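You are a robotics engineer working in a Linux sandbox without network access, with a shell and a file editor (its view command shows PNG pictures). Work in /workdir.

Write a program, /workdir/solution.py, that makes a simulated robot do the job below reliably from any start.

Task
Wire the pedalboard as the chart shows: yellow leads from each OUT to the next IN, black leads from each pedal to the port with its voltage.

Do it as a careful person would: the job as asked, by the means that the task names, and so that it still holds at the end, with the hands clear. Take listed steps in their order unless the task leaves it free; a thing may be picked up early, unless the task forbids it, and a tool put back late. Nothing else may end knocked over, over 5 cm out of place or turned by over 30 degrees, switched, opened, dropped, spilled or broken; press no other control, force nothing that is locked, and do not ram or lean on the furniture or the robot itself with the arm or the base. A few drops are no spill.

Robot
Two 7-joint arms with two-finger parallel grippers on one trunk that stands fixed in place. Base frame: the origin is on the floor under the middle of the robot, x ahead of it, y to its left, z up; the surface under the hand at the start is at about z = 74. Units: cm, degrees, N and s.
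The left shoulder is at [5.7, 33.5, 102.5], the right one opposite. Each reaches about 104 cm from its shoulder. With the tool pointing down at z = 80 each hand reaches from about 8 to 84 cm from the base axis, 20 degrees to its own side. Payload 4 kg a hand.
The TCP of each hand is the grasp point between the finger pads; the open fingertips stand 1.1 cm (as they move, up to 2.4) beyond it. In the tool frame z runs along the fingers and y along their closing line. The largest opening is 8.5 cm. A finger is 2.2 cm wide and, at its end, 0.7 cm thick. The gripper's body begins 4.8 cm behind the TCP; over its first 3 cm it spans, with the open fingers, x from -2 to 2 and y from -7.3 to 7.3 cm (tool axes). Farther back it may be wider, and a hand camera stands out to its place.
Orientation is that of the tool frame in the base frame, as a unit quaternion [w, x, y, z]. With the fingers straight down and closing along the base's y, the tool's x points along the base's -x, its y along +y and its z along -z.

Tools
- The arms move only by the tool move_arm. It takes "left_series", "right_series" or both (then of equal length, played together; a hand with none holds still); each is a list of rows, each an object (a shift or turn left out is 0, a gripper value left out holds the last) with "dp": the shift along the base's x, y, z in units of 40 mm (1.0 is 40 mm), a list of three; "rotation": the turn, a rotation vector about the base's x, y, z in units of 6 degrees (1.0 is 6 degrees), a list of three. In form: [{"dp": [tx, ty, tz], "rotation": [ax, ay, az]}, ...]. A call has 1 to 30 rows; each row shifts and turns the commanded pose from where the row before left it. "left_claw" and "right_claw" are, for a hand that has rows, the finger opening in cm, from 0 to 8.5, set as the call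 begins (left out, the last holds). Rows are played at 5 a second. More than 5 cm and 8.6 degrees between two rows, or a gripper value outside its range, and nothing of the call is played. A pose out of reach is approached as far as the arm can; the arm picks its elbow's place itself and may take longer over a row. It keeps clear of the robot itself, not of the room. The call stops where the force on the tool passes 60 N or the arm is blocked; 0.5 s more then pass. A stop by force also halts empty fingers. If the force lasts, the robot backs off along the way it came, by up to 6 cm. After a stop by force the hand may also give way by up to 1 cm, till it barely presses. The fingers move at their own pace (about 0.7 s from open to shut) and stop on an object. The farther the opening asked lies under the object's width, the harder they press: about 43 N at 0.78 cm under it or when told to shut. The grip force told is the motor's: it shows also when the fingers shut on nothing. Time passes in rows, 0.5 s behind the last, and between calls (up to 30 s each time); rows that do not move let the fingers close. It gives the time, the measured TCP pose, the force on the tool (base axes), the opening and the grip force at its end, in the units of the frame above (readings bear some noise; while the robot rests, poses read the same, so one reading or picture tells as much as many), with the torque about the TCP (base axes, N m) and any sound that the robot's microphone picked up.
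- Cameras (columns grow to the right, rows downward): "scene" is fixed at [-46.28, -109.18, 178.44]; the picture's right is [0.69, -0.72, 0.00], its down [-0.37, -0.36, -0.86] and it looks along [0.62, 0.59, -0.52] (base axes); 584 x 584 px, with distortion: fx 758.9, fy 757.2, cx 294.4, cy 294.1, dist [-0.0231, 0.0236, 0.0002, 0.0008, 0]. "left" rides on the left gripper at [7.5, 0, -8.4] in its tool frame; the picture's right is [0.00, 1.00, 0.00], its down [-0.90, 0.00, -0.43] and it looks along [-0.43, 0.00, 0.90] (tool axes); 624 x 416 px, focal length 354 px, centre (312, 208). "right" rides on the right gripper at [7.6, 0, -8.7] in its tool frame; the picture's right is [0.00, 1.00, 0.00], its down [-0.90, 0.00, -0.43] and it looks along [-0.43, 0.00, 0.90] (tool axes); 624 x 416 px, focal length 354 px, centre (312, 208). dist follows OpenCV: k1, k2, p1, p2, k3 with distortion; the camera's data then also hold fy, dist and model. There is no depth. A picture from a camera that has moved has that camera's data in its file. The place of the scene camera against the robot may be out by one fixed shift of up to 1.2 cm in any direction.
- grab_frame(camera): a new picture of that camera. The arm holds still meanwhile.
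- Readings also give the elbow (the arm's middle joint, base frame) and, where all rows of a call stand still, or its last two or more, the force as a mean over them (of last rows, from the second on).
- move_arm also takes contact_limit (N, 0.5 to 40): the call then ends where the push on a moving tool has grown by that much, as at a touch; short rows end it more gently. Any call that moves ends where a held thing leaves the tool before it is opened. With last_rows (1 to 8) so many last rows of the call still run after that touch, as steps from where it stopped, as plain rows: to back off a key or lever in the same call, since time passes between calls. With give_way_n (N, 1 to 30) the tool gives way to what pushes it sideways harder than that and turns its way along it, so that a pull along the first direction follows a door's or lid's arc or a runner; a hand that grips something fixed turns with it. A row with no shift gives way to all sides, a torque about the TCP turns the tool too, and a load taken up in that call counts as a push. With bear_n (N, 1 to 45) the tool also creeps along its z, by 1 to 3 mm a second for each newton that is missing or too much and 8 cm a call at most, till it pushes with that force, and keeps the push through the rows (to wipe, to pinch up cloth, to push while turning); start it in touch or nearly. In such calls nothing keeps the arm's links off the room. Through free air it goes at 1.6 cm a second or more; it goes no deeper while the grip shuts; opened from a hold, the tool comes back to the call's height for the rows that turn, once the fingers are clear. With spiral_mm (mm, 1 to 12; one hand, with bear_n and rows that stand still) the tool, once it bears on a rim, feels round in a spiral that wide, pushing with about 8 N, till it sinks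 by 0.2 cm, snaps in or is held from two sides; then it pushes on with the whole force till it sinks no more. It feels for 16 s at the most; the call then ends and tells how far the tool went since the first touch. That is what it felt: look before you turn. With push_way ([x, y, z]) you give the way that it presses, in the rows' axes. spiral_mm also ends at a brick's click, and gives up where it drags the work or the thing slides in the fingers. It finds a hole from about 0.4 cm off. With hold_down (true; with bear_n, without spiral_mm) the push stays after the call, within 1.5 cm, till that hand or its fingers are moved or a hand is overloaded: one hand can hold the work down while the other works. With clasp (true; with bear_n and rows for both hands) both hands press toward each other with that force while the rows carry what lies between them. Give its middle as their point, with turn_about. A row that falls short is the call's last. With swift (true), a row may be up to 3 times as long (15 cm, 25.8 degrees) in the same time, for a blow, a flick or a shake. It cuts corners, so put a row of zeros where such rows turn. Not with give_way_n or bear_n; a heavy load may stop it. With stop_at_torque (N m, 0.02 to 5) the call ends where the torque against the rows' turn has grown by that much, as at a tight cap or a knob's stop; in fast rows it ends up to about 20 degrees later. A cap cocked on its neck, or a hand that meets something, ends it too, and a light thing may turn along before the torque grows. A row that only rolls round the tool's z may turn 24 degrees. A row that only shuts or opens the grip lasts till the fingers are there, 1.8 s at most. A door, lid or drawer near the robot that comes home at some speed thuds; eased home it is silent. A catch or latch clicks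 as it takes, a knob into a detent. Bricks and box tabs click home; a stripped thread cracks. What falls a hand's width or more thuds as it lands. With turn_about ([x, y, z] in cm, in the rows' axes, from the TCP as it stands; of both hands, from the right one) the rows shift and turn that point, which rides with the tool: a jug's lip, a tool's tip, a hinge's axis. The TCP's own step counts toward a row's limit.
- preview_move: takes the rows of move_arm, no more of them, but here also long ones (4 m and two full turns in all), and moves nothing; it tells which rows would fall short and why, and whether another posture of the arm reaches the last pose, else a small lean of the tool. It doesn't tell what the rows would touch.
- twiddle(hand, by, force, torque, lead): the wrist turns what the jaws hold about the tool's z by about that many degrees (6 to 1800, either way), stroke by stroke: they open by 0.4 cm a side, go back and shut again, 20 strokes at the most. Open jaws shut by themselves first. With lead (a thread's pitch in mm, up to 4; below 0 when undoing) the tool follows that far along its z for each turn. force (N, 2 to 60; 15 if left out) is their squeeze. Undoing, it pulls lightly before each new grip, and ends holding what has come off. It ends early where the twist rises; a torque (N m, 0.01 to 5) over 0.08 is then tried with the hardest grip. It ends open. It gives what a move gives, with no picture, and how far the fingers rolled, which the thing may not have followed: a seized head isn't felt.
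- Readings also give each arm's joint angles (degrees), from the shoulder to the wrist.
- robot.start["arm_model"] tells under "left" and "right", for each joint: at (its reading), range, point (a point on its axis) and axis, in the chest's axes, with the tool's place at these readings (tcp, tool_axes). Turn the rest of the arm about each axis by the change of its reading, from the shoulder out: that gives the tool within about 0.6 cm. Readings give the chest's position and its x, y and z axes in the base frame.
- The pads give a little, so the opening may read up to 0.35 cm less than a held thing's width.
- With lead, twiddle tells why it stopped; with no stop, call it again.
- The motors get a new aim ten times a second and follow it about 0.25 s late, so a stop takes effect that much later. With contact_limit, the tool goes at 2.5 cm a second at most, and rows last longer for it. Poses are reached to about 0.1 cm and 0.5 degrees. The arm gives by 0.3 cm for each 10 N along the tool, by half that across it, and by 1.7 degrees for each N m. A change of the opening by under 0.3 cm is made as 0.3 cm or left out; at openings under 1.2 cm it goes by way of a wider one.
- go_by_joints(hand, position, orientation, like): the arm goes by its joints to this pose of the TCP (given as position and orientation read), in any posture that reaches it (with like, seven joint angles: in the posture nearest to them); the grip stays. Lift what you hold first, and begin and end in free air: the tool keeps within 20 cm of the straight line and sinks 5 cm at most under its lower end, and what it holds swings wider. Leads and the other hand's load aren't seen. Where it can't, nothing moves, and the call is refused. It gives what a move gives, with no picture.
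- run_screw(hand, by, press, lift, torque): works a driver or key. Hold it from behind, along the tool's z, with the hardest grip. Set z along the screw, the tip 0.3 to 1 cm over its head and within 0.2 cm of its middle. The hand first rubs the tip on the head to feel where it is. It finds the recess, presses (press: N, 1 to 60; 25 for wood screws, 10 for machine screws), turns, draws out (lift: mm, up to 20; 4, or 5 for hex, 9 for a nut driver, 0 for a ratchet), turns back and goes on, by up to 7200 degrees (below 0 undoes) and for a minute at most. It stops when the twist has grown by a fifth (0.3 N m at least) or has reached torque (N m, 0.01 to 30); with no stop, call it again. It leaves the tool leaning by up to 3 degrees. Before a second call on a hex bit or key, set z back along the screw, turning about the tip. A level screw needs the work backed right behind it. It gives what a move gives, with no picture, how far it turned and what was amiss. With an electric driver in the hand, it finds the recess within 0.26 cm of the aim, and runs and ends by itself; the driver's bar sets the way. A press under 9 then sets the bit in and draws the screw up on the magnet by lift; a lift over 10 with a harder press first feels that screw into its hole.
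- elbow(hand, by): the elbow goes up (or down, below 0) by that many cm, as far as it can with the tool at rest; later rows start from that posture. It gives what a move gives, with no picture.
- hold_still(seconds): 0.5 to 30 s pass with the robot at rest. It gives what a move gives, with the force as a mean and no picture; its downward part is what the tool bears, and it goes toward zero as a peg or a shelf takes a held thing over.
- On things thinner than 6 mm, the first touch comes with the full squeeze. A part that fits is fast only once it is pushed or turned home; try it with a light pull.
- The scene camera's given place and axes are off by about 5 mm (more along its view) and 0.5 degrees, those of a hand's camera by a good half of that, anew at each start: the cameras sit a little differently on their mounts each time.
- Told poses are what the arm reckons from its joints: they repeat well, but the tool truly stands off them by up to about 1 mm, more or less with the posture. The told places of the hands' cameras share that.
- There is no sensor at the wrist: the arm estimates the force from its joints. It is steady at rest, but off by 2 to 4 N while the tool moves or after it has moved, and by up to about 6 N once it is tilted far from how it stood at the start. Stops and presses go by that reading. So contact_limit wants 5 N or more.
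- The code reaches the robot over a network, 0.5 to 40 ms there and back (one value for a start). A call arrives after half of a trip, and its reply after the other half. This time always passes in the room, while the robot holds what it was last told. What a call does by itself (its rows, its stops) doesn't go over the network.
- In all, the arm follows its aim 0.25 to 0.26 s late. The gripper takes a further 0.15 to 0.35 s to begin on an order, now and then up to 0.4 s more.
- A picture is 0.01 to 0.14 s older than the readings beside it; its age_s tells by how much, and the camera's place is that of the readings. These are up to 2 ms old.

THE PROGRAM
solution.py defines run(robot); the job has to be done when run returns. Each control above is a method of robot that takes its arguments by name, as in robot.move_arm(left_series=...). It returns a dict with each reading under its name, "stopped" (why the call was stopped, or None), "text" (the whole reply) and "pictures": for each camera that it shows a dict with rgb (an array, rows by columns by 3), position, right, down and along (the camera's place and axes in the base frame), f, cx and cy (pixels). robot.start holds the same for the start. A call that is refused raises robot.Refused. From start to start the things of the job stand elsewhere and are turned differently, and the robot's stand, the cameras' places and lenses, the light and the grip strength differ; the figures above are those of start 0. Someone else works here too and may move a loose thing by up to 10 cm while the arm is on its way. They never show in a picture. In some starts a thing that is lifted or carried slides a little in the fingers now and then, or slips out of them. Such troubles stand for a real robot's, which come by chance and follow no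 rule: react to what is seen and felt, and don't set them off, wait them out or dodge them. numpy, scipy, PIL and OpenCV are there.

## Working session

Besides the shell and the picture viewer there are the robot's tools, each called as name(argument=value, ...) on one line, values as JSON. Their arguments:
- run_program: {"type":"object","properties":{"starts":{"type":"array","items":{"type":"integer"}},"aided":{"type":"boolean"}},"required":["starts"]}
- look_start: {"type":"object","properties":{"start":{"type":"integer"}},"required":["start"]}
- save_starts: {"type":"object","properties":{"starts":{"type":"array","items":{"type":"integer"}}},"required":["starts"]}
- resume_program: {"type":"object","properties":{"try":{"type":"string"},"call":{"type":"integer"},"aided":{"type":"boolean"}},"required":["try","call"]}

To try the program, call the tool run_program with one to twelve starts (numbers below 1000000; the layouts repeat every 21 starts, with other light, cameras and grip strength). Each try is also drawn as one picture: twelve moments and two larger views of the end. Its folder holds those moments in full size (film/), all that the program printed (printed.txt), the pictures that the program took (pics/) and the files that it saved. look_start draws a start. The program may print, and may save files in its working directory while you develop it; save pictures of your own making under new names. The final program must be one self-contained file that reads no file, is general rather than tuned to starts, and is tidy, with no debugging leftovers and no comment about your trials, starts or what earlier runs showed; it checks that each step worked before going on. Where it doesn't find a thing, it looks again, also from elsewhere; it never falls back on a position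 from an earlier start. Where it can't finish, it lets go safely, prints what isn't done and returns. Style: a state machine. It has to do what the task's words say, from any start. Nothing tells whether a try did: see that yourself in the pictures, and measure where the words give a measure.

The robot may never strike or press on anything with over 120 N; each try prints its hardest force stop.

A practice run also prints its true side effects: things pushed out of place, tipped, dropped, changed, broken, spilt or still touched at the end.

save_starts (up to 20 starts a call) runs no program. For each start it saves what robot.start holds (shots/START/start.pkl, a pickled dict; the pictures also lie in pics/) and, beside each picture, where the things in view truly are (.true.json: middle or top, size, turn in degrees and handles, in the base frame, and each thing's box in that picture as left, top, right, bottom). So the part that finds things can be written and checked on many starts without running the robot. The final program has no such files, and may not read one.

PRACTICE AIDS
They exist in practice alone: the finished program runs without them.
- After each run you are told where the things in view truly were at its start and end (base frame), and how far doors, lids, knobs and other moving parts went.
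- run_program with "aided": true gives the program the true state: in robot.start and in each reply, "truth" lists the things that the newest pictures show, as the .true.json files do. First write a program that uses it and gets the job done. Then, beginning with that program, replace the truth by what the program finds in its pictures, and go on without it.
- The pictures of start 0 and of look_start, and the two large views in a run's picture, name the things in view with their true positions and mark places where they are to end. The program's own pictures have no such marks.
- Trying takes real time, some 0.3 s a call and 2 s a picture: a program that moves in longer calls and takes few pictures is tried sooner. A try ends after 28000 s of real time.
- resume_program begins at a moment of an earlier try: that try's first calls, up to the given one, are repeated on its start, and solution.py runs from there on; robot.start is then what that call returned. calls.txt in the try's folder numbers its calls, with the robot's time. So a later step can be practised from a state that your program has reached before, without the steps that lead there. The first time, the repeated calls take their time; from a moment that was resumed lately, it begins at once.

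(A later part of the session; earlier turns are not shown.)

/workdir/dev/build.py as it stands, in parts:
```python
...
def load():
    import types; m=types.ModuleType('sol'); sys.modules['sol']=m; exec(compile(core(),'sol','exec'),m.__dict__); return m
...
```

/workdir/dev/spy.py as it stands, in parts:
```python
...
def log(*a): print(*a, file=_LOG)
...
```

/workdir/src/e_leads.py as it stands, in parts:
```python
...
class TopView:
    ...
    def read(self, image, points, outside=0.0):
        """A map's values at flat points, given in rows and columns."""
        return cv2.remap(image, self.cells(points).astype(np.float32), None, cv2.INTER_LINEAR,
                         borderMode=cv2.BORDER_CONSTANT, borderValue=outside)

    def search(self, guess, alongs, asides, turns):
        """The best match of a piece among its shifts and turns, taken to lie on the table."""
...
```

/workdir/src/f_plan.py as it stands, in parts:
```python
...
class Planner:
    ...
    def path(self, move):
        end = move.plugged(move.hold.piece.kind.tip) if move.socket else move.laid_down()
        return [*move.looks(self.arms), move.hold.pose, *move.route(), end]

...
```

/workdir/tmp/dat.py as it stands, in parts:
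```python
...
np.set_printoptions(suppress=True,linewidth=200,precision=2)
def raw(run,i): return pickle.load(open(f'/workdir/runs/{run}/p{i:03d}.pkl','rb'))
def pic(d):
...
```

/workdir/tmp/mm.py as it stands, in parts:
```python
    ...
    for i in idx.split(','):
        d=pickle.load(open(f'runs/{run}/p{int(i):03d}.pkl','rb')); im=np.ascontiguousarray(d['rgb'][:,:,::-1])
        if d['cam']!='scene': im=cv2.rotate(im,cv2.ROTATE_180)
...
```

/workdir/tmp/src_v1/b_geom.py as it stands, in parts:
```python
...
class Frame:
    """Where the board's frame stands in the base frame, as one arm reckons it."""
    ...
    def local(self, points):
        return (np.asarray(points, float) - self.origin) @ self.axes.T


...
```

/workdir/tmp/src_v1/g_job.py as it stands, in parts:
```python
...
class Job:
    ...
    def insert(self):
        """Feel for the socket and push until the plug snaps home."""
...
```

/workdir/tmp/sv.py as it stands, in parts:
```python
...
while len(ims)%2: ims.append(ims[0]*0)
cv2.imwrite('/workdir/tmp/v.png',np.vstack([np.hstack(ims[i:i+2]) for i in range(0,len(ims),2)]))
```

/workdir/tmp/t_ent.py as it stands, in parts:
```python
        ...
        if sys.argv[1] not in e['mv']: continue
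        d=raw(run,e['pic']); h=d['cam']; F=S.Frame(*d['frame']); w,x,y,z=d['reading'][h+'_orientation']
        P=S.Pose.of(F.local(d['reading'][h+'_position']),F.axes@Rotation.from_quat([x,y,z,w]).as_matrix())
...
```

```bash
cd /workdir; python3 tmp/t_ent.py black 017_start1 017_start3 017_start7 017_start18 017_start15; python3 - <<'E'
import pickle
d=pickle.load(open('runs/017_start3/p081.pkl','rb'))
for t in d['truth']:
    if 'plug' in t['name'] or 'lead' in t['name']: print(t)
E
```

```text
1 11 p81 l t12 h0.55 p0 | dv0.0 z77.9 y0 t90 | [0.81, 0.01, -0.05] 0 
1 12 p87 r t12 h0.40 p9 | dv-0.0 z78.1 y-3 t80 | [0.89, 0.52, -0.05] 3 FAIL
1 20 p121 l t12 h0.55 p0 | dv0.0 z77.9 y0 t90 | [0.79, 0.17, 0.01] 0 
1 21 p127 r t20 h0.26 p9 | ? | [0.6, 0.07, -0.3] 0 
1 22 p133 r t13 h0.48 p8 | ? | [0.5, 0.04, 0.2] 0 
1 23 p139 r t12 h0.55 p0 | dv0.0 z78.0 y0 t90 | - 0 
1 33 p181 r t12 h0.47 p8 | dv0.0 z78.1 y-2 t82 | [0.65, 0.02, 0.48] 3 FAIL
1 34 p187 r t20 h0.55 p0 | dv0.0 z78.1 y0 t90 | - 0 
3 12 p69 l t6 h0.55 p0 | dv0.0 z78.2 y1 t91 | [0.81, 0.02, 0.04] 0 
3 13 p75 r t12 h0.55 p0 | dv0.0 z78.0 y-0 t91 | [0.57, -0.29, 0.26] 0 
3 14 p81 r t20 h0.51 p8 | dv-0.1 z78.0 y-1 t82 | [1.57, 0.39, 0.69] 3 FAIL
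3 19 p103 l t12 h1.03 p0 | dv0.0 z77.6 y1 t90 | [0.96, -0.09, -0.38] 3 FAIL
3 21 p113 l t20 h0.91 p5 | dv0.1 z77.7 y7 t85 | [1.07, 0.56, 0.15] 3 FAIL
3 23 p125 r t12 h0.55 p0 | dv-0.1 z77.9 y-1 t90 | [0.59, -0.31, 0.61] 0 
3 24 p131 l t12 h0.55 p0 | dv0.0 z78.1 y-0 t89 | [0.84, 0.17, -0.03] 0 
3 25 p137 r t12 h0.55 p0 | ? | [0.38, -0.04, -0.23] 3 FAIL
3 31 p160 r t20 h0.55 p0 | ? | [0.73, -0.29, 0.13] 0 
3 32 p166 r t12 h0.55 p0 | ? | [0.34, -0.23, 0.14] 0 
7 9 p58 l t12 h0.55 p0 | dv-0.1 z77.9 y1 t90 | [0.45, 0.0, 0.13] 0 
7 10 p64 r t12 h0.55 p0 | dv0.1 z78.2 y0 t90 | - 0 
7 11 p70 r t20 h0.03 p8 | dv0.1 z78.7 y-1 t82 | - 0 
7 13 p80 r t12 h0.28 p8 | dv0.1 z78.4 y0 t81 | - 0 
7 15 p90 r t12 h0.07 p8 | ? | - 1 
7 19 p108 r t12 h0.23 p8 | ? | - 0 
18 12 p69 l t12 h0.55 p0 | dv0.1 z78.1 y0 t91 | [0.49, 0.06, -0.06] 0 
18 13 p75 r t12 h0.55 p0 | dv-0.0 z77.9 y0 t90 | [0.52, -0.15, 0.25] 0 
18 15 p85 r t20 h0.45 p10 | ? | [1.65, 0.66, 0.21] 3 FAIL
18 18 p99 l t12 h0.55 p0 | ? | [0.85, 0.09, 0.09] 0 
18 19 p105 r t13 h0.55 p0 | ? | [0.39, -0.37, 0.72] 0 
18 20 p111 r t12 h0.55 p0 | dv0.0 z77.9 y0 t90 | - 0 
18 22 p121 r t12 h0.55 p0 | dv0.0 z77.9 y0 t90 | [0.3, -0.28, -0.02] 0 FAIL
18 23 p127 r t20 h0.55 p0 | dv0.1 z77.9 y0 t90 | [0.46, -0.16, 0.03] 0 
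15 10 p100 r t20 h0.55 p0 | dv0.0 z78.0 y0 t90 | [0.34, -0.23, 0.33] 0 
15 12 p118 r t12 h0.30 p9 | dv0.0 z78.2 y2 t81 | [0.44, 0.26, 0.46] 3 FAIL
15 13 p128 r t20 h0.88 p-19 | dv-0.0 z78.2 y0 t89 | [0.19, -0.02, -0.01] 0 
15 15 p142 r t12 h0.55 p0 | ? | [0.73, -0.08, -0.01] 0 
15 17 p152 r t12 h0.43 p9 | ? | [0.73, 0.01, 0.78] 3 FAIL
15 20 p165 r t20 h0.55 p0 | dv0.0 z77.9 y0 t90 | [0.39, -0.14, -0.05] 3 FAIL
15 27 p215 r t6 h0.70 p-13 | dv0.0 z78.1 y2 t91 | [0.75, -0.02, 0.03] 0 
15 31 p248 r t12 h0.89 p-21 | ? | - 0 
15 33 p258 r t12 h0.55 p0 | dv0.0 z77.9 y-1 t90 | [0.43, 0.11, 0.03] 0 
{'name': 'patch lead', 'centre': [60.4, 13.1, 76.8], 'corners': [[56.6, 16.5, 75.5], [56.0, 11.2, 76.0], [66.9, 9.5, 78.0], [66.9, 15.3, 78.0]], 'top_z': 78.0}
{'name': 'patch plug', 'centre': [70.2, 15.3, 78.1], 'size': [1.4, 1.4, 7.1], 'yaw': -91.0, 'tilt': 91, 'foot_top_z': [77.1, 79.1]}
{'name': 'patch plug', 'centre': [70.2, 9.5, 78.1], 'size': [1.4, 1.4, 7.1], 'yaw': 90.0, 'tilt': 90, 'foot_top_z': [77.3, 78.8]}
{'name': 'patch lead', 'centre': [62.5, -7.4, 77.4], 'corners': [[66.9, 3.3, 78.1], [63.3, 1.9, 77.6], [63.2, -16.9, 77.5], [66.9, -18.1, 78.0]], 'top_z': 78.1}
{'name': 'patch plug', 'centre': [70.2, 3.3, 78.1], 'size': [1.4, 1.4, 7.1], 'yaw': -89.0, 'tilt': 90, 'foot_top_z': [77.2, 79.0]}
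{'name': 'patch plug', 'centre': [70.2, -18.1, 78.1], 'size': [1.4, 1.4, 7.1], 'yaw': 90.0, 'tilt': 90, 'foot_top_z': [77.3, 78.9]}
{'name': 'patch lead', 'centre': [59.0, -45.4, 74.4], 'corners': [[59.4, -31.4, 74.7], [59.4, -31.4, 74.7], [58.5, -59.4, 74.7], [58.5, -59.4, 74.7]], 'top_z': 74.7}
{'name': 'patch plug', 'centre': [59.5, -28.0, 74.7], 'size': [1.4, 1.4, 7.1], 'yaw': -2.0, 'tilt': 90, 'foot_top_z': [74.0, 75.4]}
{'name': 'patch plug', 'centre': [58.4, -62.7, 74.7], 'size': [1.4, 1.4, 7.1], 'yaw': -3.0, 'tilt': 90, 'foot_top_z': [74.0, 75.4]}
{'name': 'power lead', 'centre': [60.8, 7.7, 77.3], 'corners': [[66.9, 18.4, 78.1], [59.8, 15.8, 77.2], [61.7, -1.8, 77.4], [66.9, -3.6, 77.9]], 'top_z': 78.1}
{'name': 'power plug', 'centre': [69.2, 18.4, 78.1], 'size': [1.1, 1.1, 5.0], 'yaw': -90.0, 'tilt': 90, 'foot_top_z': [77.5, 78.7]}
{'name': 'power plug', 'centre': [69.2, -3.6, 78.0], 'size': [1.1, 1.1, 5.0], 'yaw': 90.0, 'tilt': 93, 'foot_top_z': [77.3, 78.7]}
{'name': 'power lead', 'centre': [57.1, -5.0, 75.7], 'corners': [[61.1, 6.2, 78.2], [55.0, -20.7, 74.5], [55.0, -20.7, 74.5], [64.4, 6.8, 78.3]], 'top_z': 78.4}
{'name': 'power plug', 'centre': [66.7, 6.8, 78.0], 'size': [1.1, 1.1, 5.0], 'yaw': -91.0, 'tilt': 82, 'foot_top_z': [77.1, 79.0]}
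{'name': 'power plug', 'centre': [55.0, -23.0, 74.6], 'size': [1.1, 1.1, 5.0], 'yaw': 1.0, 'tilt': 90, 'foot_top_z': [73.9, 75.2]}
{'name': 'power lead', 'centre': [63.5, -43.2, 74.3], 'corners': [[62.4, -27.0, 74.5], [62.4, -27.0, 74.5], [64.5, -59.4, 74.5], [64.5, -59.4, 74.5]], 'top_z': 74.5}
```

```bash
cd /workdir; cat > tmp/zm.py <<'E'
import sys,pickle,cv2,numpy as np
# zm.py cols run:idx,idx : zoom on what the fingers hold
cols=int(sys.argv[1]); ims=[]
for a in sys.argv[2:]:
    run,idx=a.split(':')
    for i in idx.split(','):
        d=pickle.load(open(f'runs/{run}/p{int(i):03d}.pkl','rb')); im=cv2.rotate(np.ascontiguousarray(d['rgb'][:,:,::-1]),cv2.ROTATE_180)[75:265,282:342]
        im=(255*(im/255.)**0.65).astype(np.uint8); im=cv2.resize(im,None,fx=3.2,fy=3.2,interpolation=cv2.INTER_CUBIC)
        cv2.putText(im,run.split('start')[-1]+':'+i+d['cam'][0],(5,18),0,.55,(255,0,255),2); ims.append(im)
while len(ims)%cols: ims.append(np.zeros_like(ims[0]))
cv2.imwrite('tmp/v.png',np.vstack([np.hstack(ims[i:i+cols]) for i in range(0,len(ims),cols)]))
E
python3 tmp/t_ent.py yellow 017_start3 017_start15 017_start9; python3 tmp/zm.py 8 017_start3:69,75,81,103,113,125,137,166 017_start15:100,118,128 017_start3:27,47,57,63,172
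```

```text
3 3 p26 r t12 h0.70 p0 | dv0.0 z77.9 y-0 t90 | - 1 
3 8 p48 l t12 h1.02 p-3 | dv-0.0 z77.7 y-0 t94 | [0.94, 0.16, 0.25] 3 FAIL
3 10 p57 l t12 h0.70 p0 | dv-0.0 z78.2 y-0 t90 | - 0 
3 11 p63 l t12 h1.07 p-4 | dv-0.0 z77.7 y-0 t94 | [0.92, 0.25, 0.4] 0 
3 33 p172 r t20 h0.70 p0 | dv-0.0 z77.9 y1 t90 | - 1 
3 34 p178 r t20 h0.70 p0 | dv-0.1 z78.0 y-1 t89 | - 1 
15 6 p60 r t12 h0.70 p0 | dv-0.0 z77.9 y0 t91 | - 3 
15 7 p70 r t12 h0.70 p0 | dv0.0 z77.9 y0 t92 | - 3 
15 8 p80 l t12 h0.70 p0 | dv0.0 z77.9 y0 t90 | [0.86, 0.09, 0.42] 0 
15 9 p90 l t12 h0.70 p0 | dv0.1 z77.9 y0 t92 | [0.59, -0.08, 0.36] 0 
15 25 p195 r t20 h0.70 p0 | dv0.0 z77.9 y0 t90 | - 2 
15 26 p205 r t20 h0.70 p0 | dv-0.0 z77.9 y-1 t90 | - 1 
9 3 p26 r t12 h0.70 p0 | dv-0.1 z77.8 y-1 t91 | [1.03, 0.01, 0.16] 0 
9 5 p36 l t12 h1.28 p-6 | dv0.1 z77.5 y-2 t98 | - 2 FAIL
9 7 p45 l t20 h0.70 p0 | dv0.0 z78.3 y-0 t90 | - 0 
9 8 p51 l t12 h0.70 p0 | dv0.0 z78.3 y-0 t90 | - 0 
9 9 p57 l t12 h0.70 p0 | dv0.0 z78.1 y1 t90 | - 0 
9 21 p142 r t20 h0.70 p0 | dv0.0 z77.8 y0 t90 | [0.99, 0.01, 0.24] 1 
```

View /workdir/tmp/v.png

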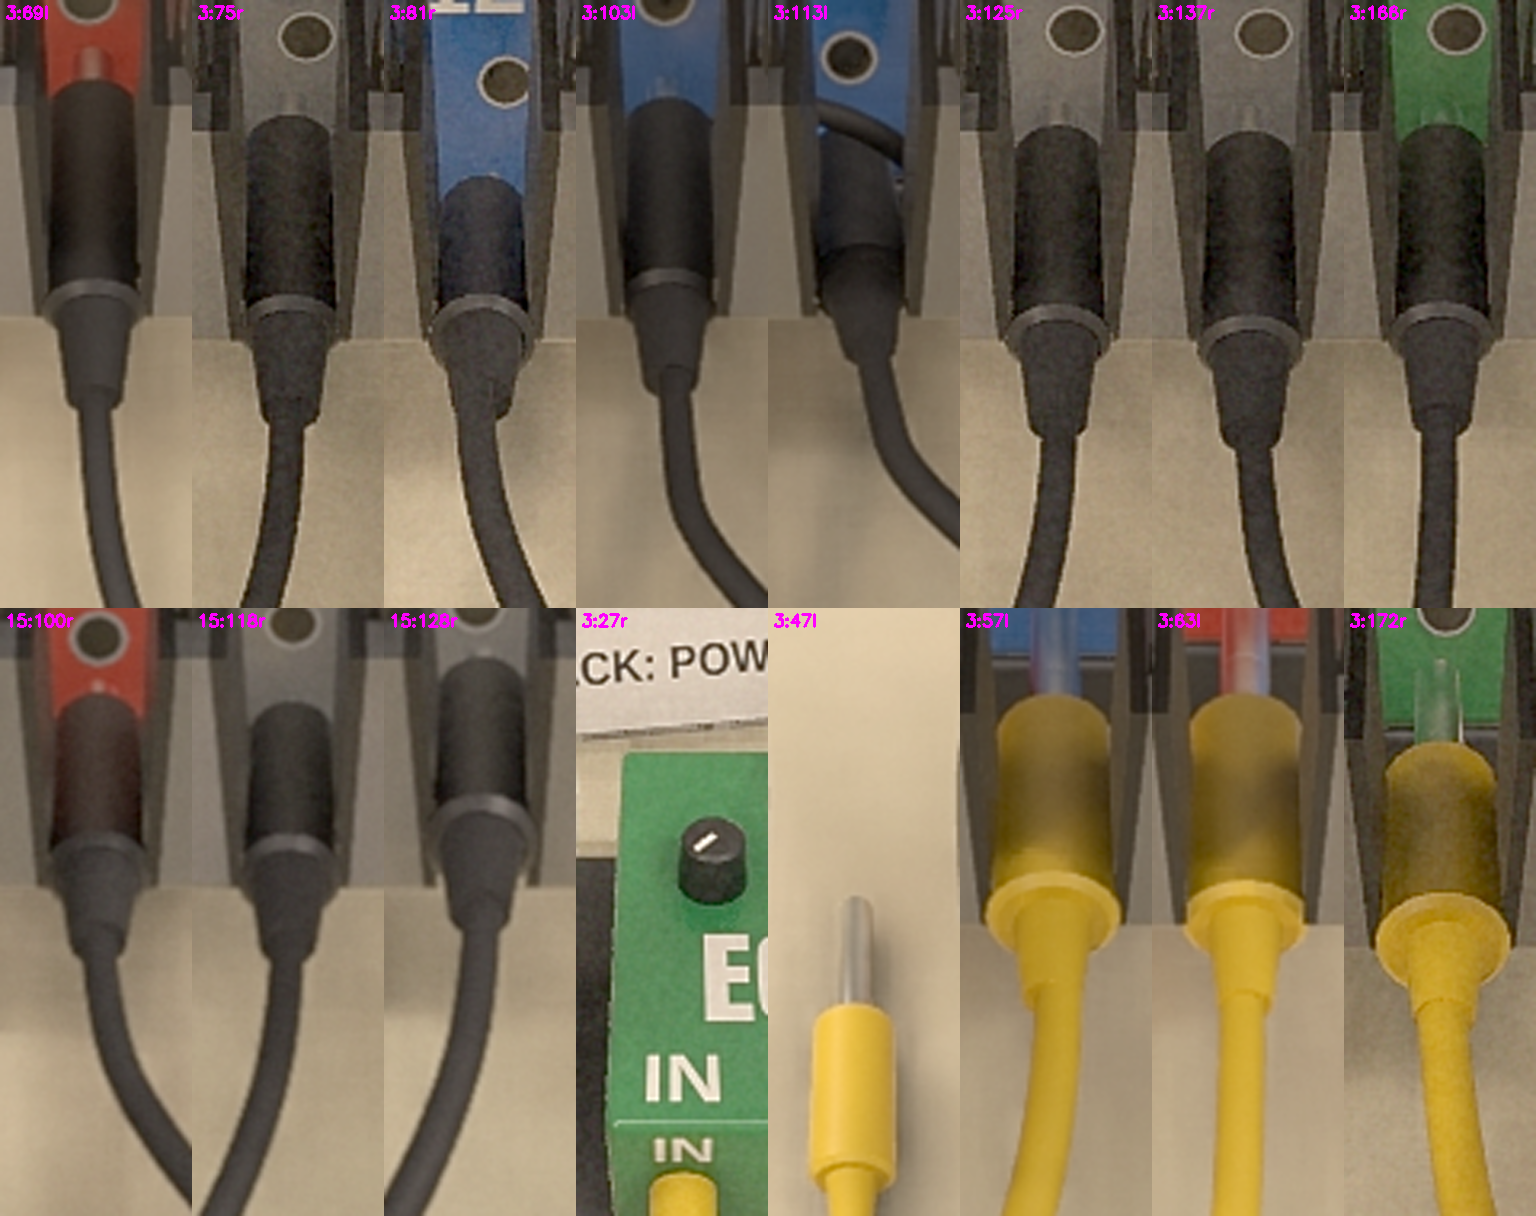

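```bash
cd /workdir; cat > tmp/t_settle.py <<'E'
import sys,re; sys.path.insert(0,'/workdir/tmp')
from dat import *
for run in sys.argv[1:]:
    L=open(f'runs/{run}/log.txt').read().split('\n'); out={}
    for i,l in enumerate(L):
        g=re.search(r'pic (\d+) (\w)\w+ (LOOK|ENTER|READ_SOCKETS|INSPECT)',l)
        if g:
            j=i-1
            while ' move ' not in L[j] and j>i-4: j-=1
            m=re.search(g[2]+r'\[(.*?)\]',L[j])
            if not m: continue
            d=raw(run,int(g[1])); F=S.Frame(*d['frame']); p=F.local(d['reading'][d['cam']+'_position'])
            out.setdefault(g[3],[]).append((np.linalg.norm(p-np.array(m[1].split(),float)),d.get('age_s',0)))
    print(run,{k:(np.percentile(np.array(v)[:,0],[50,90,100]).round(3).tolist(),np.mean(np.array(v)[:,1]).round(2)) for k,v in out.items()})
E
python3 tmp/t_settle.py 017_start3 017_start9 017_start15; grep -h '^sockets' runs/017_*/log.txt | sed 's/.*{.left.: Frame/Frame/' | cut -c1-330
```

```text
017_start3 {'READ_SOCKETS': ([0.004, 0.005, 0.005], np.float64(0.11)), 'LOOK': ([0.005, 0.006, 0.007], np.float64(0.11)), 'ENTER': ([0.006, 0.006, 0.006], np.float64(0.11)), 'INSPECT': ([0.005, 0.006, 0.007], np.float64(0.11))}
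017_start9 {'READ_SOCKETS': ([0.004, 0.005, 0.006], np.float64(0.1)), 'LOOK': ([0.004, 0.006, 0.006], np.float64(0.1)), 'ENTER': ([0.004, 0.006, 0.007], np.float64(0.11)), 'INSPECT': ([0.004, 0.005, 0.005], np.float64(0.1))}
017_start15 {'READ_SOCKETS': ([0.003, 0.005, 0.006], np.float64(0.03)), 'LOOK': ([0.003, 0.005, 0.006], np.float64(0.03)), 'ENTER': ([0.002, 0.003, 0.003], np.float64(0.03)), 'INSPECT': ([0.002, 0.005, 0.006], np.float64(0.04))}
Frame(origin=array([70.59, -2.15, 73.93]), yaw=np.float64(0.022600368651637764)), 'right': Frame(origin=array([70.84, -2.22, 73.99]), yaw=np.float64(-0.05971914760804795))} {'left': array([ 0.02, -0.18, -1.11,  0.24, -0.01, -0.08]), 'right': array([ 0.11, -0.19,  0.52,  0.16,  0.09, -0.15])}
Frame(origin=array([70.76, -6.85, 73.91]), yaw=np.float64(-0.1423198017462624)), 'right': Frame(origin=array([70.7 , -6.69, 73.98]), yaw=np.float64(-0.06900062351451111))} {'left': array([-0.19, -0.03, -0.39,  0.18, -0.2 , -0.24]), 'right': array([-0.03,  0.03, -0.04, -0.11, -0.27, -0.2 ])}
Frame(origin=array([ 70.66, -16.41,  73.87]), yaw=np.float64(-0.08674099197350968)), 'right': Frame(origin=array([ 70.74, -16.53,  73.86]), yaw=np.float64(-0.004086698351868298))} {'left': array([-0.09, -0.27, -0.16,  0.34, -0.13,  0.05]), 'right': array([-0.04, -0.39,  0.47, -0.  , -0.37,  0.02])}
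Frame(origin=array([70.84, -8.48, 73.94]), yaw=np.float64(-0.04821611910174105)), 'right': Frame(origin=array([70.77, -8.19, 73.96]), yaw=np.float64(-0.024317812966206616))} {'left': array([ 0.03,  0.02, -0.14,  0.04,  0.05, -0.27]), 'right': array([-0.21,  0.1 ,  0.27,  0.22,  0.27, -0.15])}
Frame(origin=array([70.83, -8.65, 74.12]), yaw=np.float64(0.19688788384103453)), 'right': Frame(origin=array([70.85, -8.06, 73.96]), yaw=np.float64(0.041423226738999785))} {'left': array([ 0.13,  0.37, -0.11, -0.51,  0.48,  0.36]), 'right': array([-0.01,  0.38,  0.31,  0.02, -0.25, -0.07])}
Frame(origin=array([63.5 , 36.69, 74.03]), yaw=np.float64(44.97123208167797)), 'right': Frame(origin=array([63.5 , 36.77, 73.92]), yaw=np.float64(44.66021972187729))} {'left': array([-0.19,  0.02,  0.05, -0.22, -0.24,  0.08]), 'right': array([ 0.16,  0.33, -0.38,  0.16,  0.02, -0.29])}
Frame(origin=array([70.89, -6.54, 73.88]), yaw=np.float64(0.4507606403859292)), 'right': Frame(origin=array([70.83, -7.03, 74.14]), yaw=np.float64(-0.1638094206442565))} {'left': array([-0.23, -0.08,  0.1 ,  0.04, -0.37, -0.35]), 'right': array([-0.15,  0.06,  0.49, -0.07, -0.12, -0.02])}
Frame(origin=array([70.53,  1.31, 74.14]), yaw=np.float64(-0.5327823853693286)), 'right': Frame(origin=array([70.85,  1.21, 73.74]), yaw=np.float64(-0.39583437928693177))} {'left': array([-0.05, -0.05, -0.43,  0.2 ,  0.42, -0.01]), 'right': array([ 0.29, -0.08,  0.22,  0.11,  0.51, -0.17])}
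```

```bash
cd /workdir; cat > tmp/t_fing.py <<'E'
import sys,re; sys.path.insert(0,'/workdir/tmp')
from dat import *
def early(run): return [raw(run,i) for i in range(16)]
if __name__=='__main__':
    ims=[]
    for run,h in (('017_start0','left'),('017_start15','right')):
        D=[d for d in early(run) if d['cam']==h and d['tag'] in('READ_SOCKETS','FIND_BOARD','READ_CHART','SURVEY')]
        print([(d['tag'],d['reading'][h+'_opening']) for d in D])
        ims+=[D[0]['rgb'],np.max([d['rgb'] for d in D],0)]
    im=np.vstack([np.hstack(ims[:2]),np.hstack(ims[2:])]); cv2.imwrite('tmp/v.png',cv2.resize((255*(im/255.)**.7).astype(np.uint8)[...,::-1],None,fx=1.25,fy=1.25))
E
python3 tmp/t_fing.py
```

```text
[('FIND_BOARD', 8.52), ('READ_SOCKETS', 8.52), ('READ_SOCKETS', 8.52), ('READ_SOCKETS', 8.52), ('READ_SOCKETS', 8.52), ('READ_SOCKETS', 8.52), ('READ_CHART', 8.52), ('SURVEY', 8.52)]
[('FIND_BOARD', 8.52), ('READ_SOCKETS', 8.52), ('READ_SOCKETS', 8.52), ('READ_SOCKETS', 8.52), ('READ_SOCKETS', 8.52), ('READ_SOCKETS', 8.52), ('READ_CHART', 8.52), ('SURVEY', 8.52)]
```

View /workdir/tmp/v.png

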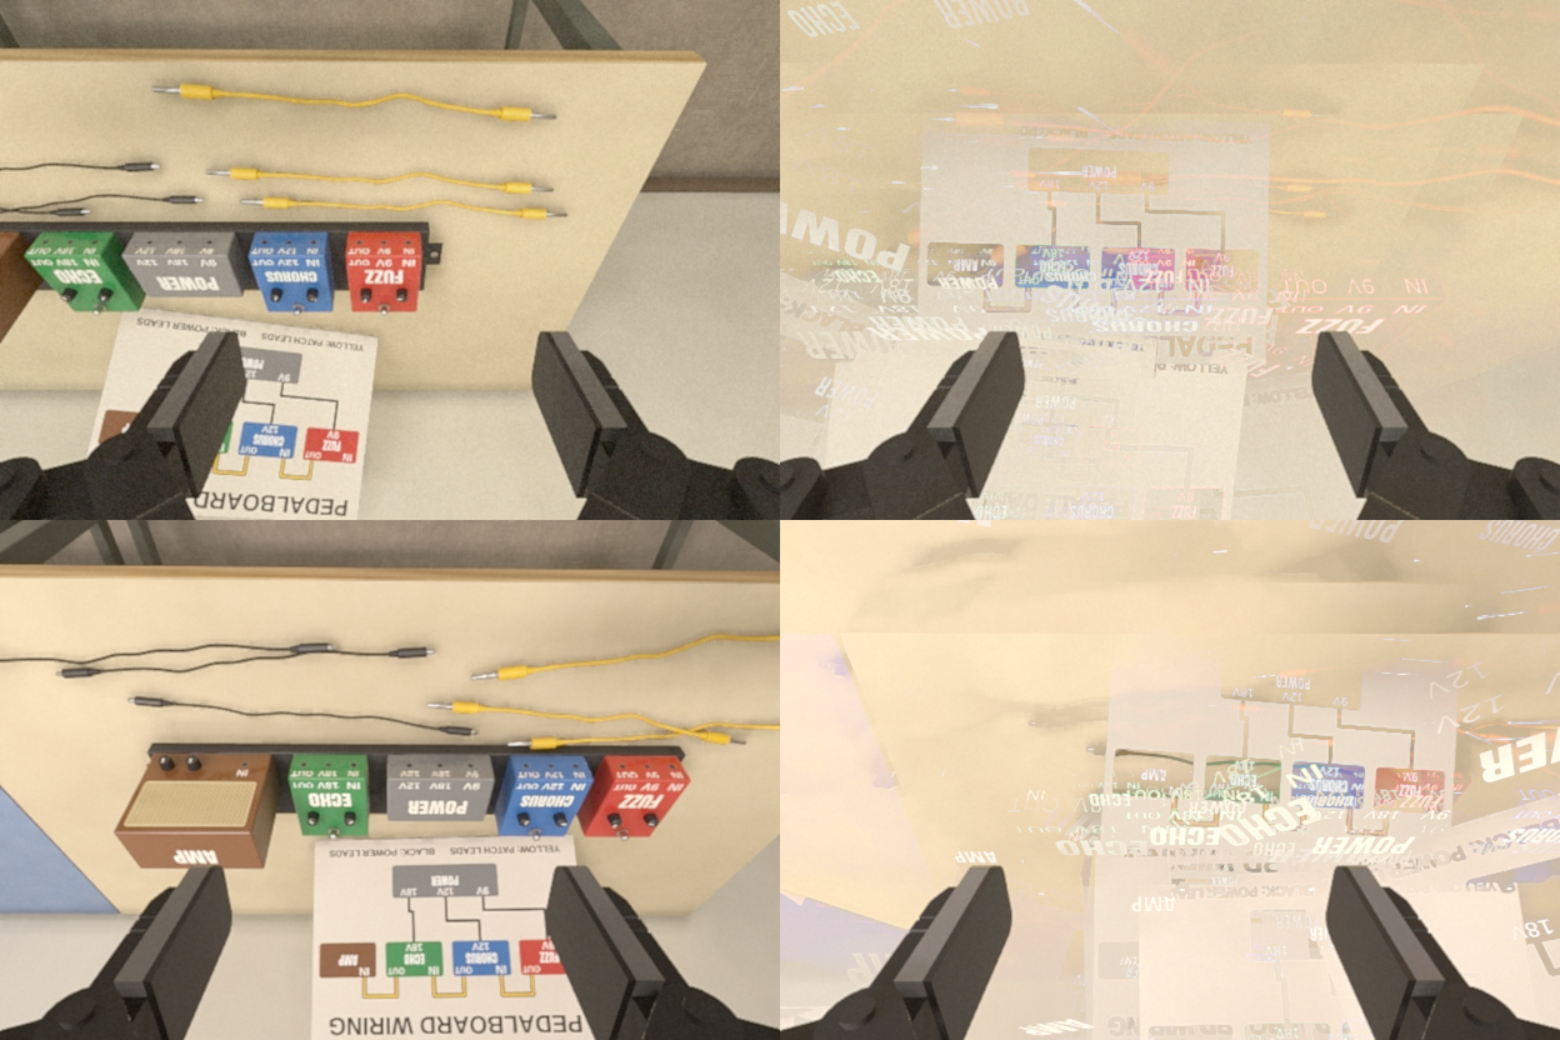

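```bash
cd /workdir; cat > tmp/t_fing.py <<'E'
import sys,re,os,types; sys.path.insert(0,'/workdir/tmp')
from dat import *
from scipy.spatial.transform import Rotation
from scipy.optimize import least_squares
def early(run): return [d for d in (raw(run,i) for i in range(16) if os.path.exists(f'runs/{run}/p{i:03d}.pkl')) if d['cam']!='scene']
def corners(D):
    b=np.max([np.asarray(d['rgb'],np.float32).mean(-1) for d in D],0); out=[]
    for flip in (False,True):
        half=(b[:,::-1] if flip else b)[220:340,130:260]
        lo,hi=np.percentile(half,[3,60]); dark=cv2.morphologyEx((half<(lo+hi)/2).astype(np.uint8),cv2.MORPH_OPEN,np.ones((5,5),np.uint8))>0
        top=np.argmax(dark.any(1)); inner=np.nonzero(dark[top+2])[0].max()
        def edge(p):
            g=np.abs(np.diff(p)); k=g.argmax(); w=g[k-2:k+3]; return k+0.5+(w*np.arange(-2,3)).sum()/w.sum()
        row=top-6+edge(half[top-6:top+6,inner-11:inner-3].mean(1))
        cols=[inner-4+edge(half[r,inner-4:inner+11]) for r in range(top+5,top+19)]
        col=np.polyval(np.polyfit(range(top+5,top+19),cols,1),row+10)+130
        out.append((623-col if flip else col,row+220))
    return np.array(out)
def toolcam(d):
    h=d['cam']; w,x,y,z=d['reading'][h+'_orientation']; R=Rotation.from_quat([x,y,z,w]).as_matrix()
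    return (np.array(d['position'])-d['reading'][h+'_position'])@R, np.array([d['right'],d['down'],d['along']])@R
if __name__=='__main__':
  for run in sorted(glob.glob('runs/01[67]_*')):
    run=run[5:]; E=early(run)
    for h in S.HANDS:
        D=[d for d in E if d['cam']==h and d['tag'] in('READ_SOCKETS','FIND_BOARD')]; c=corners(D); d=[d for d in E if d['cam']==h][-1]; m=d['mount']
        e,A=toolcam(d); e=e+m[:3]@A; A=Rotation.from_rotvec(m[3:],degrees=True).as_matrix()@A
        rays=(c-[311.5,207.5])/d['f']@A[:2]+A[2]; t=8.52/abs(rays[1,1]-rays[0,1]); P=e+t*rays
        print(run,h,d['f'],d['reading'][h+'_opening'],c.ravel(),P.mean(0),(P[1]-P[0]))
E
python3 tmp/t_fing.py
```

```text
016_start0 left 354.4 8.52 [191.1  264.57 429.03 264.95] [ 0.91 -0.02  1.17] [-0.02  8.52 -0.01]Traceback (most recent call last):
  File "/workdir/tmp/t_fing.py", line 26, in <module>
    D=[d for d in E if d['cam']==h and d['tag'] in('READ_SOCKETS','FIND_BOARD')]; c=corners(D); d=[d for d in E if d['cam']==h][-1]; m=d['mount']
                                                                                    ~~~~~~~^^^
  File "/workdir/tmp/t_fing.py", line 15, in corners
    cols=[inner-4+edge(half[r,inner-4:inner+11]) for r in range(top+5,top+19)]
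                  ~~~~^^^^^^^^^^^^^^^^^^^^^^^^^^
  File "/workdir/tmp/t_fing.py", line 13, in edge
    g=np.abs(np.diff(p)); k=g.argmax(); w=g[k-2:k+3]; return k+0.5+(w*np.arange(-2,3)).sum()/w.sum()
                                                                    ~^~~~~~~~~~~~~~~~
ValueError: operands could not be broadcast together with shapes (3,) (5,) 
```

```bash
cd /workdir; python3 - <<'E'
import re
s=open('tmp/t_fing.py').read()
a=s.index('def corners'); b=s.index('def toolcam')
s=s[:a]+'''def corners(D):
    b=np.max([np.asarray(d['rgb'],np.float32).mean(-1) for d in D],0); out=[]
    for flip in (False,True):
        half=(b[:,::-1] if flip else b)[220:340,130:260]
        lo,hi=np.percentile(half,[3,60]); dark=cv2.morphologyEx((half<(lo+hi)/2).astype(np.uint8),cv2.MORPH_OPEN,np.ones((5,5),np.uint8))>0
        top=np.argmax(dark.any(1)); inner=np.nonzero(dark[top+10])[0].max()
        def edge(p):
            p=p.mean(1); return ((p[-2:].mean()-p)/(p[-2:].mean()-p[:2].mean())).sum()-0.5
        row=top+5-edge(half[top+5:top-6:-1,inner-13:inner-5])
        col=130+inner-6+edge(half[top+5:top+16,inner-6:inner+7].T)
        out.append((623-col if flip else col,row+220))
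    return np.array(out)
'''+s[b:]
open('tmp/t_fing.py','w').write(s)
E
python3 tmp/t_fing.py
```

```text
016_start0 left 354.4 8.52 [191.09 264.47 429.02 265.3 ] [ 0.91 -0.02  1.17] [-0.04  8.52 -0.02]
016_start0 right 354.4 8.52 [173.47 270.34 358.52 225.5 ] [-1.25 -2.05  5.8 ] [1.85 8.52 0.9 ]/workdir/tmp/t_fing.py:13: RuntimeWarning: Mean of empty slice.
  p=p.mean(1); return ((p[-2:].mean()-p)/(p[-2:].mean()-p[:2].mean())).sum()-0.5
numpy/_core/_methods.py:144: RuntimeWarning: invalid value encountered in divide
  ret = ret.dtype.type(ret / rcount)
Traceback (most recent call last):
  File "/workdir/tmp/t_fing.py", line 25, in <module>
    D=[d for d in E if d['cam']==h and d['tag'] in('READ_SOCKETS','FIND_BOARD')]; c=corners(D); d=[d for d in E if d['cam']==h][-1]; m=d['mount']
                                                                                    ~~~~~~~^^^
  File "/workdir/tmp/t_fing.py", line 11, in corners
    top=np.argmax(dark.any(1)); inner=np.nonzero(dark[top+10])[0].max()
                                      ~~~~~~~~~~~~~~~~~~~~~~~~~~~~~~~^^
ValueError: zero-size array to reduction operation maximum which has no identity
```

```bash
cd /workdir; python3 - <<'E'
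import re
s=open('tmp/t_fing.py').read()
a=s.index('def corners'); b=s.index('def toolcam')
s=s[:a]+'''def corners(D):
    b=np.max([np.asarray(d['rgb'],np.float32).max(-1) for d in D],0); out=[]
    T=np.ones((24,24),np.float32); T[8:,:16]=0
    for flip in (False,True):
        half=np.ascontiguousarray((b[:,::-1] if flip else b)[220:320,140:250])
        sc=cv2.matchTemplate(half,T,cv2.TM_CCOEFF_NORMED); r,c=np.unravel_index(sc.argmax(),sc.shape); top,inner=r+8,c+16
        def edge(p):
            p=p.mean(1); return ((p[-2:].mean()-p)/(p[-2:].mean()-p[:2].mean())).sum()-0.5
        row=top+4-edge(half[top+4:top-6:-1,inner-13:inner-5])
        col=140+inner-5+edge(half[top+5:top+16,inner-5:inner+7].T)
        out.append((623-col if flip else col,row+220)); print('%.2f'%sc.max(),end=' ')
    return np.array(out)
'''+s[b:]
open('tmp/t_fing.py','w').write(s)
E
python3 tmp/t_fing.py
```

```text
0.93 0.93 016_start0 left 354.4 8.52 [191.21 264.42 429.11 265.23] [ 0.91 -0.02  1.17] [-0.04  8.52 -0.02]
0.94 0.92 016_start0 right 354.4 8.52 [175.25 272.56 440.67 271.78] [ 0.69 -0.06  1.26] [0.01 8.52 0.02]
0.90 0.93 016_start1 left 354.4 8.52 [192.2  261.04 438.36 259.94] [ 0.73 -0.09  1.25] [ 0.03  8.52 -0.03]
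0.94 0.94 016_start1 right 354.4 8.52 [182.1  266.39 435.23 265.96] [ 0.79 -0.02  1.19] [ 0.02  8.52 -0.05]
0.94 0.94 016_start4 left 354.4 8.53 [180.37 266.36 435.8  266.21] [0.94 0.12 1.09] [-0.03  8.52 -0.03]
0.92 0.90 016_start4 right 354.4 8.53 [187.57 264.32 436.63 262.89] [ 0.66 -0.04  1.29] [-0.01  8.52  0.01]
0.93 0.95 016_start6 left 354.4 2.03 [186.57 267.85 442.01 268.96] [ 0.85 -0.01  1.11] [-0.02  8.52 -0.03]
0.95 0.94 016_start6 right 354.4 8.51 [184.55 252.55 425.83 252.89] [ 0.79 -0.16  1.48] [ 0.    8.52 -0.04]
0.93 0.92 017_start0 left 354.4 8.52 [191.16 264.23 429.22 264.38] [ 0.96 -0.03  1.19] [-0.02  8.52 -0.02]
0.94 0.92 017_start0 right 354.4 8.52 [175.25 272.56 440.74 271.78] [ 0.74 -0.05  1.28] [0.01 8.52 0.01]
0.91 0.94 017_start1 left 354.4 8.52 [192.21 261.07 438.34 259.92] [ 0.78 -0.15  1.27] [ 0.03  8.52 -0.02]
0.94 0.94 017_start1 right 354.4 8.52 [181.9  266.38 435.19 266.07] [ 0.75 -0.03  1.26] [-0.    8.52 -0.03]
0.93 0.92 017_start15 left 354.4 8.52 [187.44 265.63 437.67 265.51] [0.97 0.09 1.27] [ 0.02  8.52 -0.01]
0.94 0.95 017_start15 right 354.4 8.52 [179.96 276.01 441.59 276.31] [ 0.79 -0.    1.42] [ 0.01  8.52 -0.05]
0.87 0.89 017_start18 left 354.4 8.51 [184.57 262.6  436.85 260.21] [ 0.8  -0.12  1.2 ] [0.03 8.52 0.02]
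0.92 0.90 017_start18 right 354.4 8.51 [189.31 262.12 449.56 262.14] [0.83 0.06 1.26] [-0.02  8.52  0.02]
0.92 0.93 017_start3 left 354.4 8.52 [182.91 263.16 441.77 263.3 ] [ 0.74 -0.01  0.87] [0.01 8.52 0.07]
0.91 0.88 017_start3 right 354.4 8.52 [179.65 256.   441.64 255.09] [0.76 0.07 1.22] [ 0.02  8.52 -0.05]
0.93 0.94 017_start6 left 354.4 2.03 [186.58 267.88 442.01 268.96] [ 0.85 -0.08  1.28] [-0.    8.52 -0.04]
0.95 0.95 017_start6 right 354.4 8.51 [184.51 252.54 425.84 252.91] [ 0.76 -0.11  1.56] [-0.05  8.52 -0.  ]
0.94 0.94 017_start7 left 354.4 8.53 [188.5  263.75 439.6  262.02] [0.83 0.05 1.47] [ 0.01  8.52 -0.03]
0.94 0.94 017_start7 right 354.4 8.53 [182.09 270.84 446.14 270.86] [ 0.56 -0.1   1.26] [ 0.01  8.52 -0.01]
0.91 0.92 017_start9 left 354.4 8.51 [194.61 266.3  445.93 266.74] [0.85 0.28 0.93] [-0.05  8.52  0.05]
0.93 0.89 017_start9 right 354.4 8.51 [180.27 261.25 435.78 262.45] [0.9  0.01 1.48] [-0.09  8.52  0.04]
```

```bash
cd /workdir; for a in "017_start3 12" "017_start3 13" "017_start3 25" "017_start7 10" "017_start7 15" "017_start18 22" "017_start1 11"; do python3 tmp/lg.py $a | sed -n '/ENTER/,/INSPECT/p' | cut -c1-330 | head -14; echo; done; grep -h -o "stopped[^[]*\[.*first touch.*" runs/017_start3/log.txt | head -3
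```

```text
#239 pic 69 left ENTER
#240 t=353.5 l[-3.44 26.99 6.15] [0 6 0] op1.12 F[-2 0 1]
#241 t=355.0 l[-2.94 27.07 5.99] [0 5 0] op1.12 F[-2 1 1] {cl: 7.0} STOP stopped in row 4 (left hand): touch
#242 t=365.7 l[-1.88 27.09 6.01] [0 3 0] op1.12 F[-3 2 -2] {bear: 9.0} STOP stopped in row 3 (left hand): sank ['the left tool went since the first touch: [0.81, 0.02, 0.04]', 'heard: snap']
#243 t=367.4 l[-1.75 27.08 5.89] [0 2 0] op1.12 F[-3 4 -1] {cl: 22.0} STOP stopped in row 5 (left hand): touch
#244 t=368.5 l[-1.77 27.08 6.01] [0 2 0] op1.96 F[-2 2 -1]
#245 t=371.0 l[-3.73 27.08 14.87] [0 3 0] op1.96 F[-1 0 1]
#246 t=371.9 l[-3.61 27.02 18.75] [0 12 0] op1.96 F[-3 0 0] r[-28.84 -35.97 36.02] [0 5 0] op1.36 F[1 0 -2]
#247 pic 70 left INSPECT

#261 pic 75 right ENTER
#262 t=391.5 r[-3.78 4.8 6.18] [0 12 0] op1.12 F[1 -1 -1]
#263 t=392.8 r[-3.35 4.74 6.12] [0 12 0] op1.12 F[0 0 0] {cl: 7.0} STOP stopped in row 4 (right hand): touch
#264 t=398.2 r[-2.77 4.46 6.39] [0 10 0] op1.12 F[-1 0 0] {bear: 9.0} STOP stopped in row 3 (right hand): sank ['the right tool went since the first touch: [0.57, -0.29, 0.26]']
#265 t=400.3 r[-2.23 4.49 6.3 ] [0 9 0] op1.12 F[-3 0 0] {cl: 22.0} STOP stopped in row 7 (right hand): touch ['heard: snap']
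#266 t=401.4 r[-2.16 4.48 6.37] [0 10 0] op1.96 F[1 -1 -1]
#267 t=403.1 r[-4.14 4.38 15.32] [0 10 0] op1.96 F[1 -1 -1]
#268 t=403.9 l[-28.58 52.76 35.9 ] [0 5 0] op1.96 F[-2 1 1] r[-3.54 4.86 18.83] [0 12 0] op1.96 F[0 -1 0]
#269 pic 76 right INSPECT

#506 pic 137 right ENTER
#507 t=805.0 r[-3.67 0.96 6.19] [0 12 0] op1.12 F[0 0 -1]
#508 t=806.6 r[-2.97 0.88 6.16] [0 12 0] op1.12 F[0 0 1] {cl: 7.0} STOP stopped in row 4 (right hand): touch
#509 t=823.7 r[-2.39 0.7 5.87] [0 11 -1] op1.12 F[-8 4 -1] {bear: 9.0}  ['the right tool went since the first touch: [0.38, -0.04, -0.23]']
#510 t=825.3 r[-1.99 0.71 5.77] [1 10 -2] op1.12 F[-27 -2 6] {cl: 22.0}
#511 t=827.4 r[-1.98 0.71 5.75] [1 10 -1] op1.12 F[-17 0 0] {bear: 18.0}
#512 t=828.7 r[-1.52 0.72 5.68] [1 10 -2] op1.12 F[-28 -2 4] {cl: 22.0}
#513 t=830.9 r[-1.56 0.71 5.67] [0 10 -1] op1.12 F[-16 0 0] {bear: 18.0}
#514 t=832.0 r[-1.53 0.72 5.66] [0 10 -2] op1.12 F[-29 -3 4] {cl: 22.0}
#515 t=834.1 r[-1.56 0.7 5.65] [1 11 -1] op1.12 F[-16 1 1] {bear: 18.0}
#516 t=835.2 r[-1.53 0.71 5.66] [1 10 -1] op1.12 F[-29 -2 4] {cl: 22.0}
SEAT -> LET_GO cpu 0.0 SETBACK
#517 t=837.2 r[-1.52 0.71 5.57] [1 10 -1] op1.96 F[0 0 0]
#518 t=839.7 r[-1.94 0.29 14.93] [0 12 -2] op1.96 F[0 0 1]

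#216 pic 64 right ENTER
#217 t=313.1 r[-3.76 3.13 6.04] [0 12 0] op1.07 F[-2 -3 1]
#218 t=314.4 r[-2.81 3.29 6.13] [0 12 0] op1.11 F[-6 -1 1] {cl: 7.0}
#219 t=316.4 r[-2.04 3.31 6.11] [0 10 0] op1.11 F[-24 -5 5] {cl: 22.0}  ['heard: snap']
#220 t=317.9 r[-2.03 3.3 6.1 ] [0 10 0] op1.89 F[-1 -2 0]
#221 t=319.6 r[-2.67 3.08 15.07] [0 12 0] op1.89 F[1 0 -2]
#222 t=320.3 l[-28.51 50.74 36.11] [0 5 0] op1.95 F[0 -1 -1] r[-3.56 3.13 18.73] [0 12 0] op1.89 F[1 -1 1]
#223 pic 65 right INSPECT

#311 pic 90 right ENTER
#312 t=440.9 r[-3.56 -0.61 6.84] [0 12 0] op1.11 F[0 -1 0]
#313 t=442.2 r[-2.84 -0.49 6.85] [0 12 0] op1.11 F[-5 -1 0] {cl: 7.0}
#314 t=444.0 r[-2.51 -0.42 6.67] [0 10 -1] op1.07 F[1 -2 -3] {cl: 22.0} STOP stopped in row 7 (right hand): touch
#315 t=446.1 r[-2.42 -0.39 6.58] [0 9 -1] op1.07 F[-15 -6 2] {bear: 18.0}
#316 t=447.9 r[-1.65 -0.42 6.29] [0 8 -1] op1.07 F[-31 -9 4] {cl: 22.0}  ['heard: snap']
#317 t=450.0 r[-1.67 -0.44 6.29] [0 8 -1] op1.95 F[1 -1 0]
#318 t=451.9 r[-1.94 -0.45 15.67] [0 10 -1] op1.95 F[0 -1 -1]
#319 t=452.7 l[-28.5 50.77 36.15] [0 5 0] op1.95 F[0 -1 0] r[-3.46 -0.62 18.82] [0 12 0] op1.95 F[0 -1 0]
#320 pic 91 right INSPECT

#444 pic 121 right ENTER
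#445 t=695.6 r[-3.72 -13.01 6.28] [0 12 0] op1.10 F[0 1 0]
#446 t=697.2 r[-2.83 -13.02 6.31] [0 12 0] op1.10 F[1 2 0] {cl: 7.0} STOP stopped in row 4 (right hand): touch
#447 t=714.4 r[-2.45 -13.29 6.32] [1 12 4] op0.99 F[-9 3 9] {bear: 9.0}  ['the right tool went since the first touch: [0.3, -0.28, -0.02]']
#448 t=716.0 r[-1.51 -13.36 6.55] [0 12 4] op0.00 F[-2 1 1] {cl: 22.0} STOP stopped in row 5 (right hand): touch
SEAT -> LET_GO cpu 0.0 SETBACK
#449 t=717.2 r[-1.51 -13.3 6.67] [0 11 3] op1.86 F[-2 -1 0]
#450 t=719.7 r[-3.48 -13.33 15.56] [0 12 4] op1.86 F[0 1 -1]
#451 t=720.5 l[-28.87 52.49 36.08] [0 5 0] op1.98 F[-1 1 0] r[-3.42 -12.91 18.76] [0 12 0] op1.86 F[0 0 1]
#452 pic 122 right INSPECT

#249 pic 81 left ENTER
#250 t=390.9 l[-3.74 25.11 6.11] [0 12 0] op1.12 F[1 0 0]
#251 t=392.3 l[-3.28 25.26 6.14] [0 12 0] op1.12 F[-1 1 0] {cl: 7.0} STOP stopped in row 4 (left hand): touch
#252 t=404.3 l[-2.26 25.27 6.1 ] [0 11 0] op1.12 F[-2 0 0] {bear: 9.0} STOP stopped in row 3 (left hand): sank ['the left tool went since the first touch: [0.81, 0.01, -0.05]', 'heard: snap']
#253 t=406.1 l[-2.18 25.29 6. ] [0 10 0] op1.12 F[-1 0 -1] {cl: 22.0} STOP stopped in row 5 (left hand): touch
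#254 t=407.2 l[-2.15 25.27 6.09] [0 11 0] op1.96 F[1 -1 -1]
#255 t=409.1 l[-4.18 25.26 15.1 ] [0 11 0] op1.96 F[0 0 -1]
#256 t=410.6 l[-3.48 25.16 18.63] [0 12 0] op1.96 F[0 0 0] r[-28.65 -37.31 35.98] [0 5 0] op2.28 F[-1 0 1]
#257 pic 82 left INSPECT

stopped in row 3 (left hand): it sank and bears again, or is held from two sides; the commanded pose is now the measured one ['the left tool went since the first touch: [0.94, 0.16, 0.25]']
stopped in row 3 (left hand): it sank and bears again, or is held from two sides; the commanded pose is now the measured one ['the left tool went since the first touch: [0.92, 0.25, 0.4]']
stopped in row 3 (left hand): it sank and bears again, or is held from two sides; the commanded pose is now the measured one ['the left tool went since the first touch: [0.81, 0.02, 0.04]', 'heard: snap']
```

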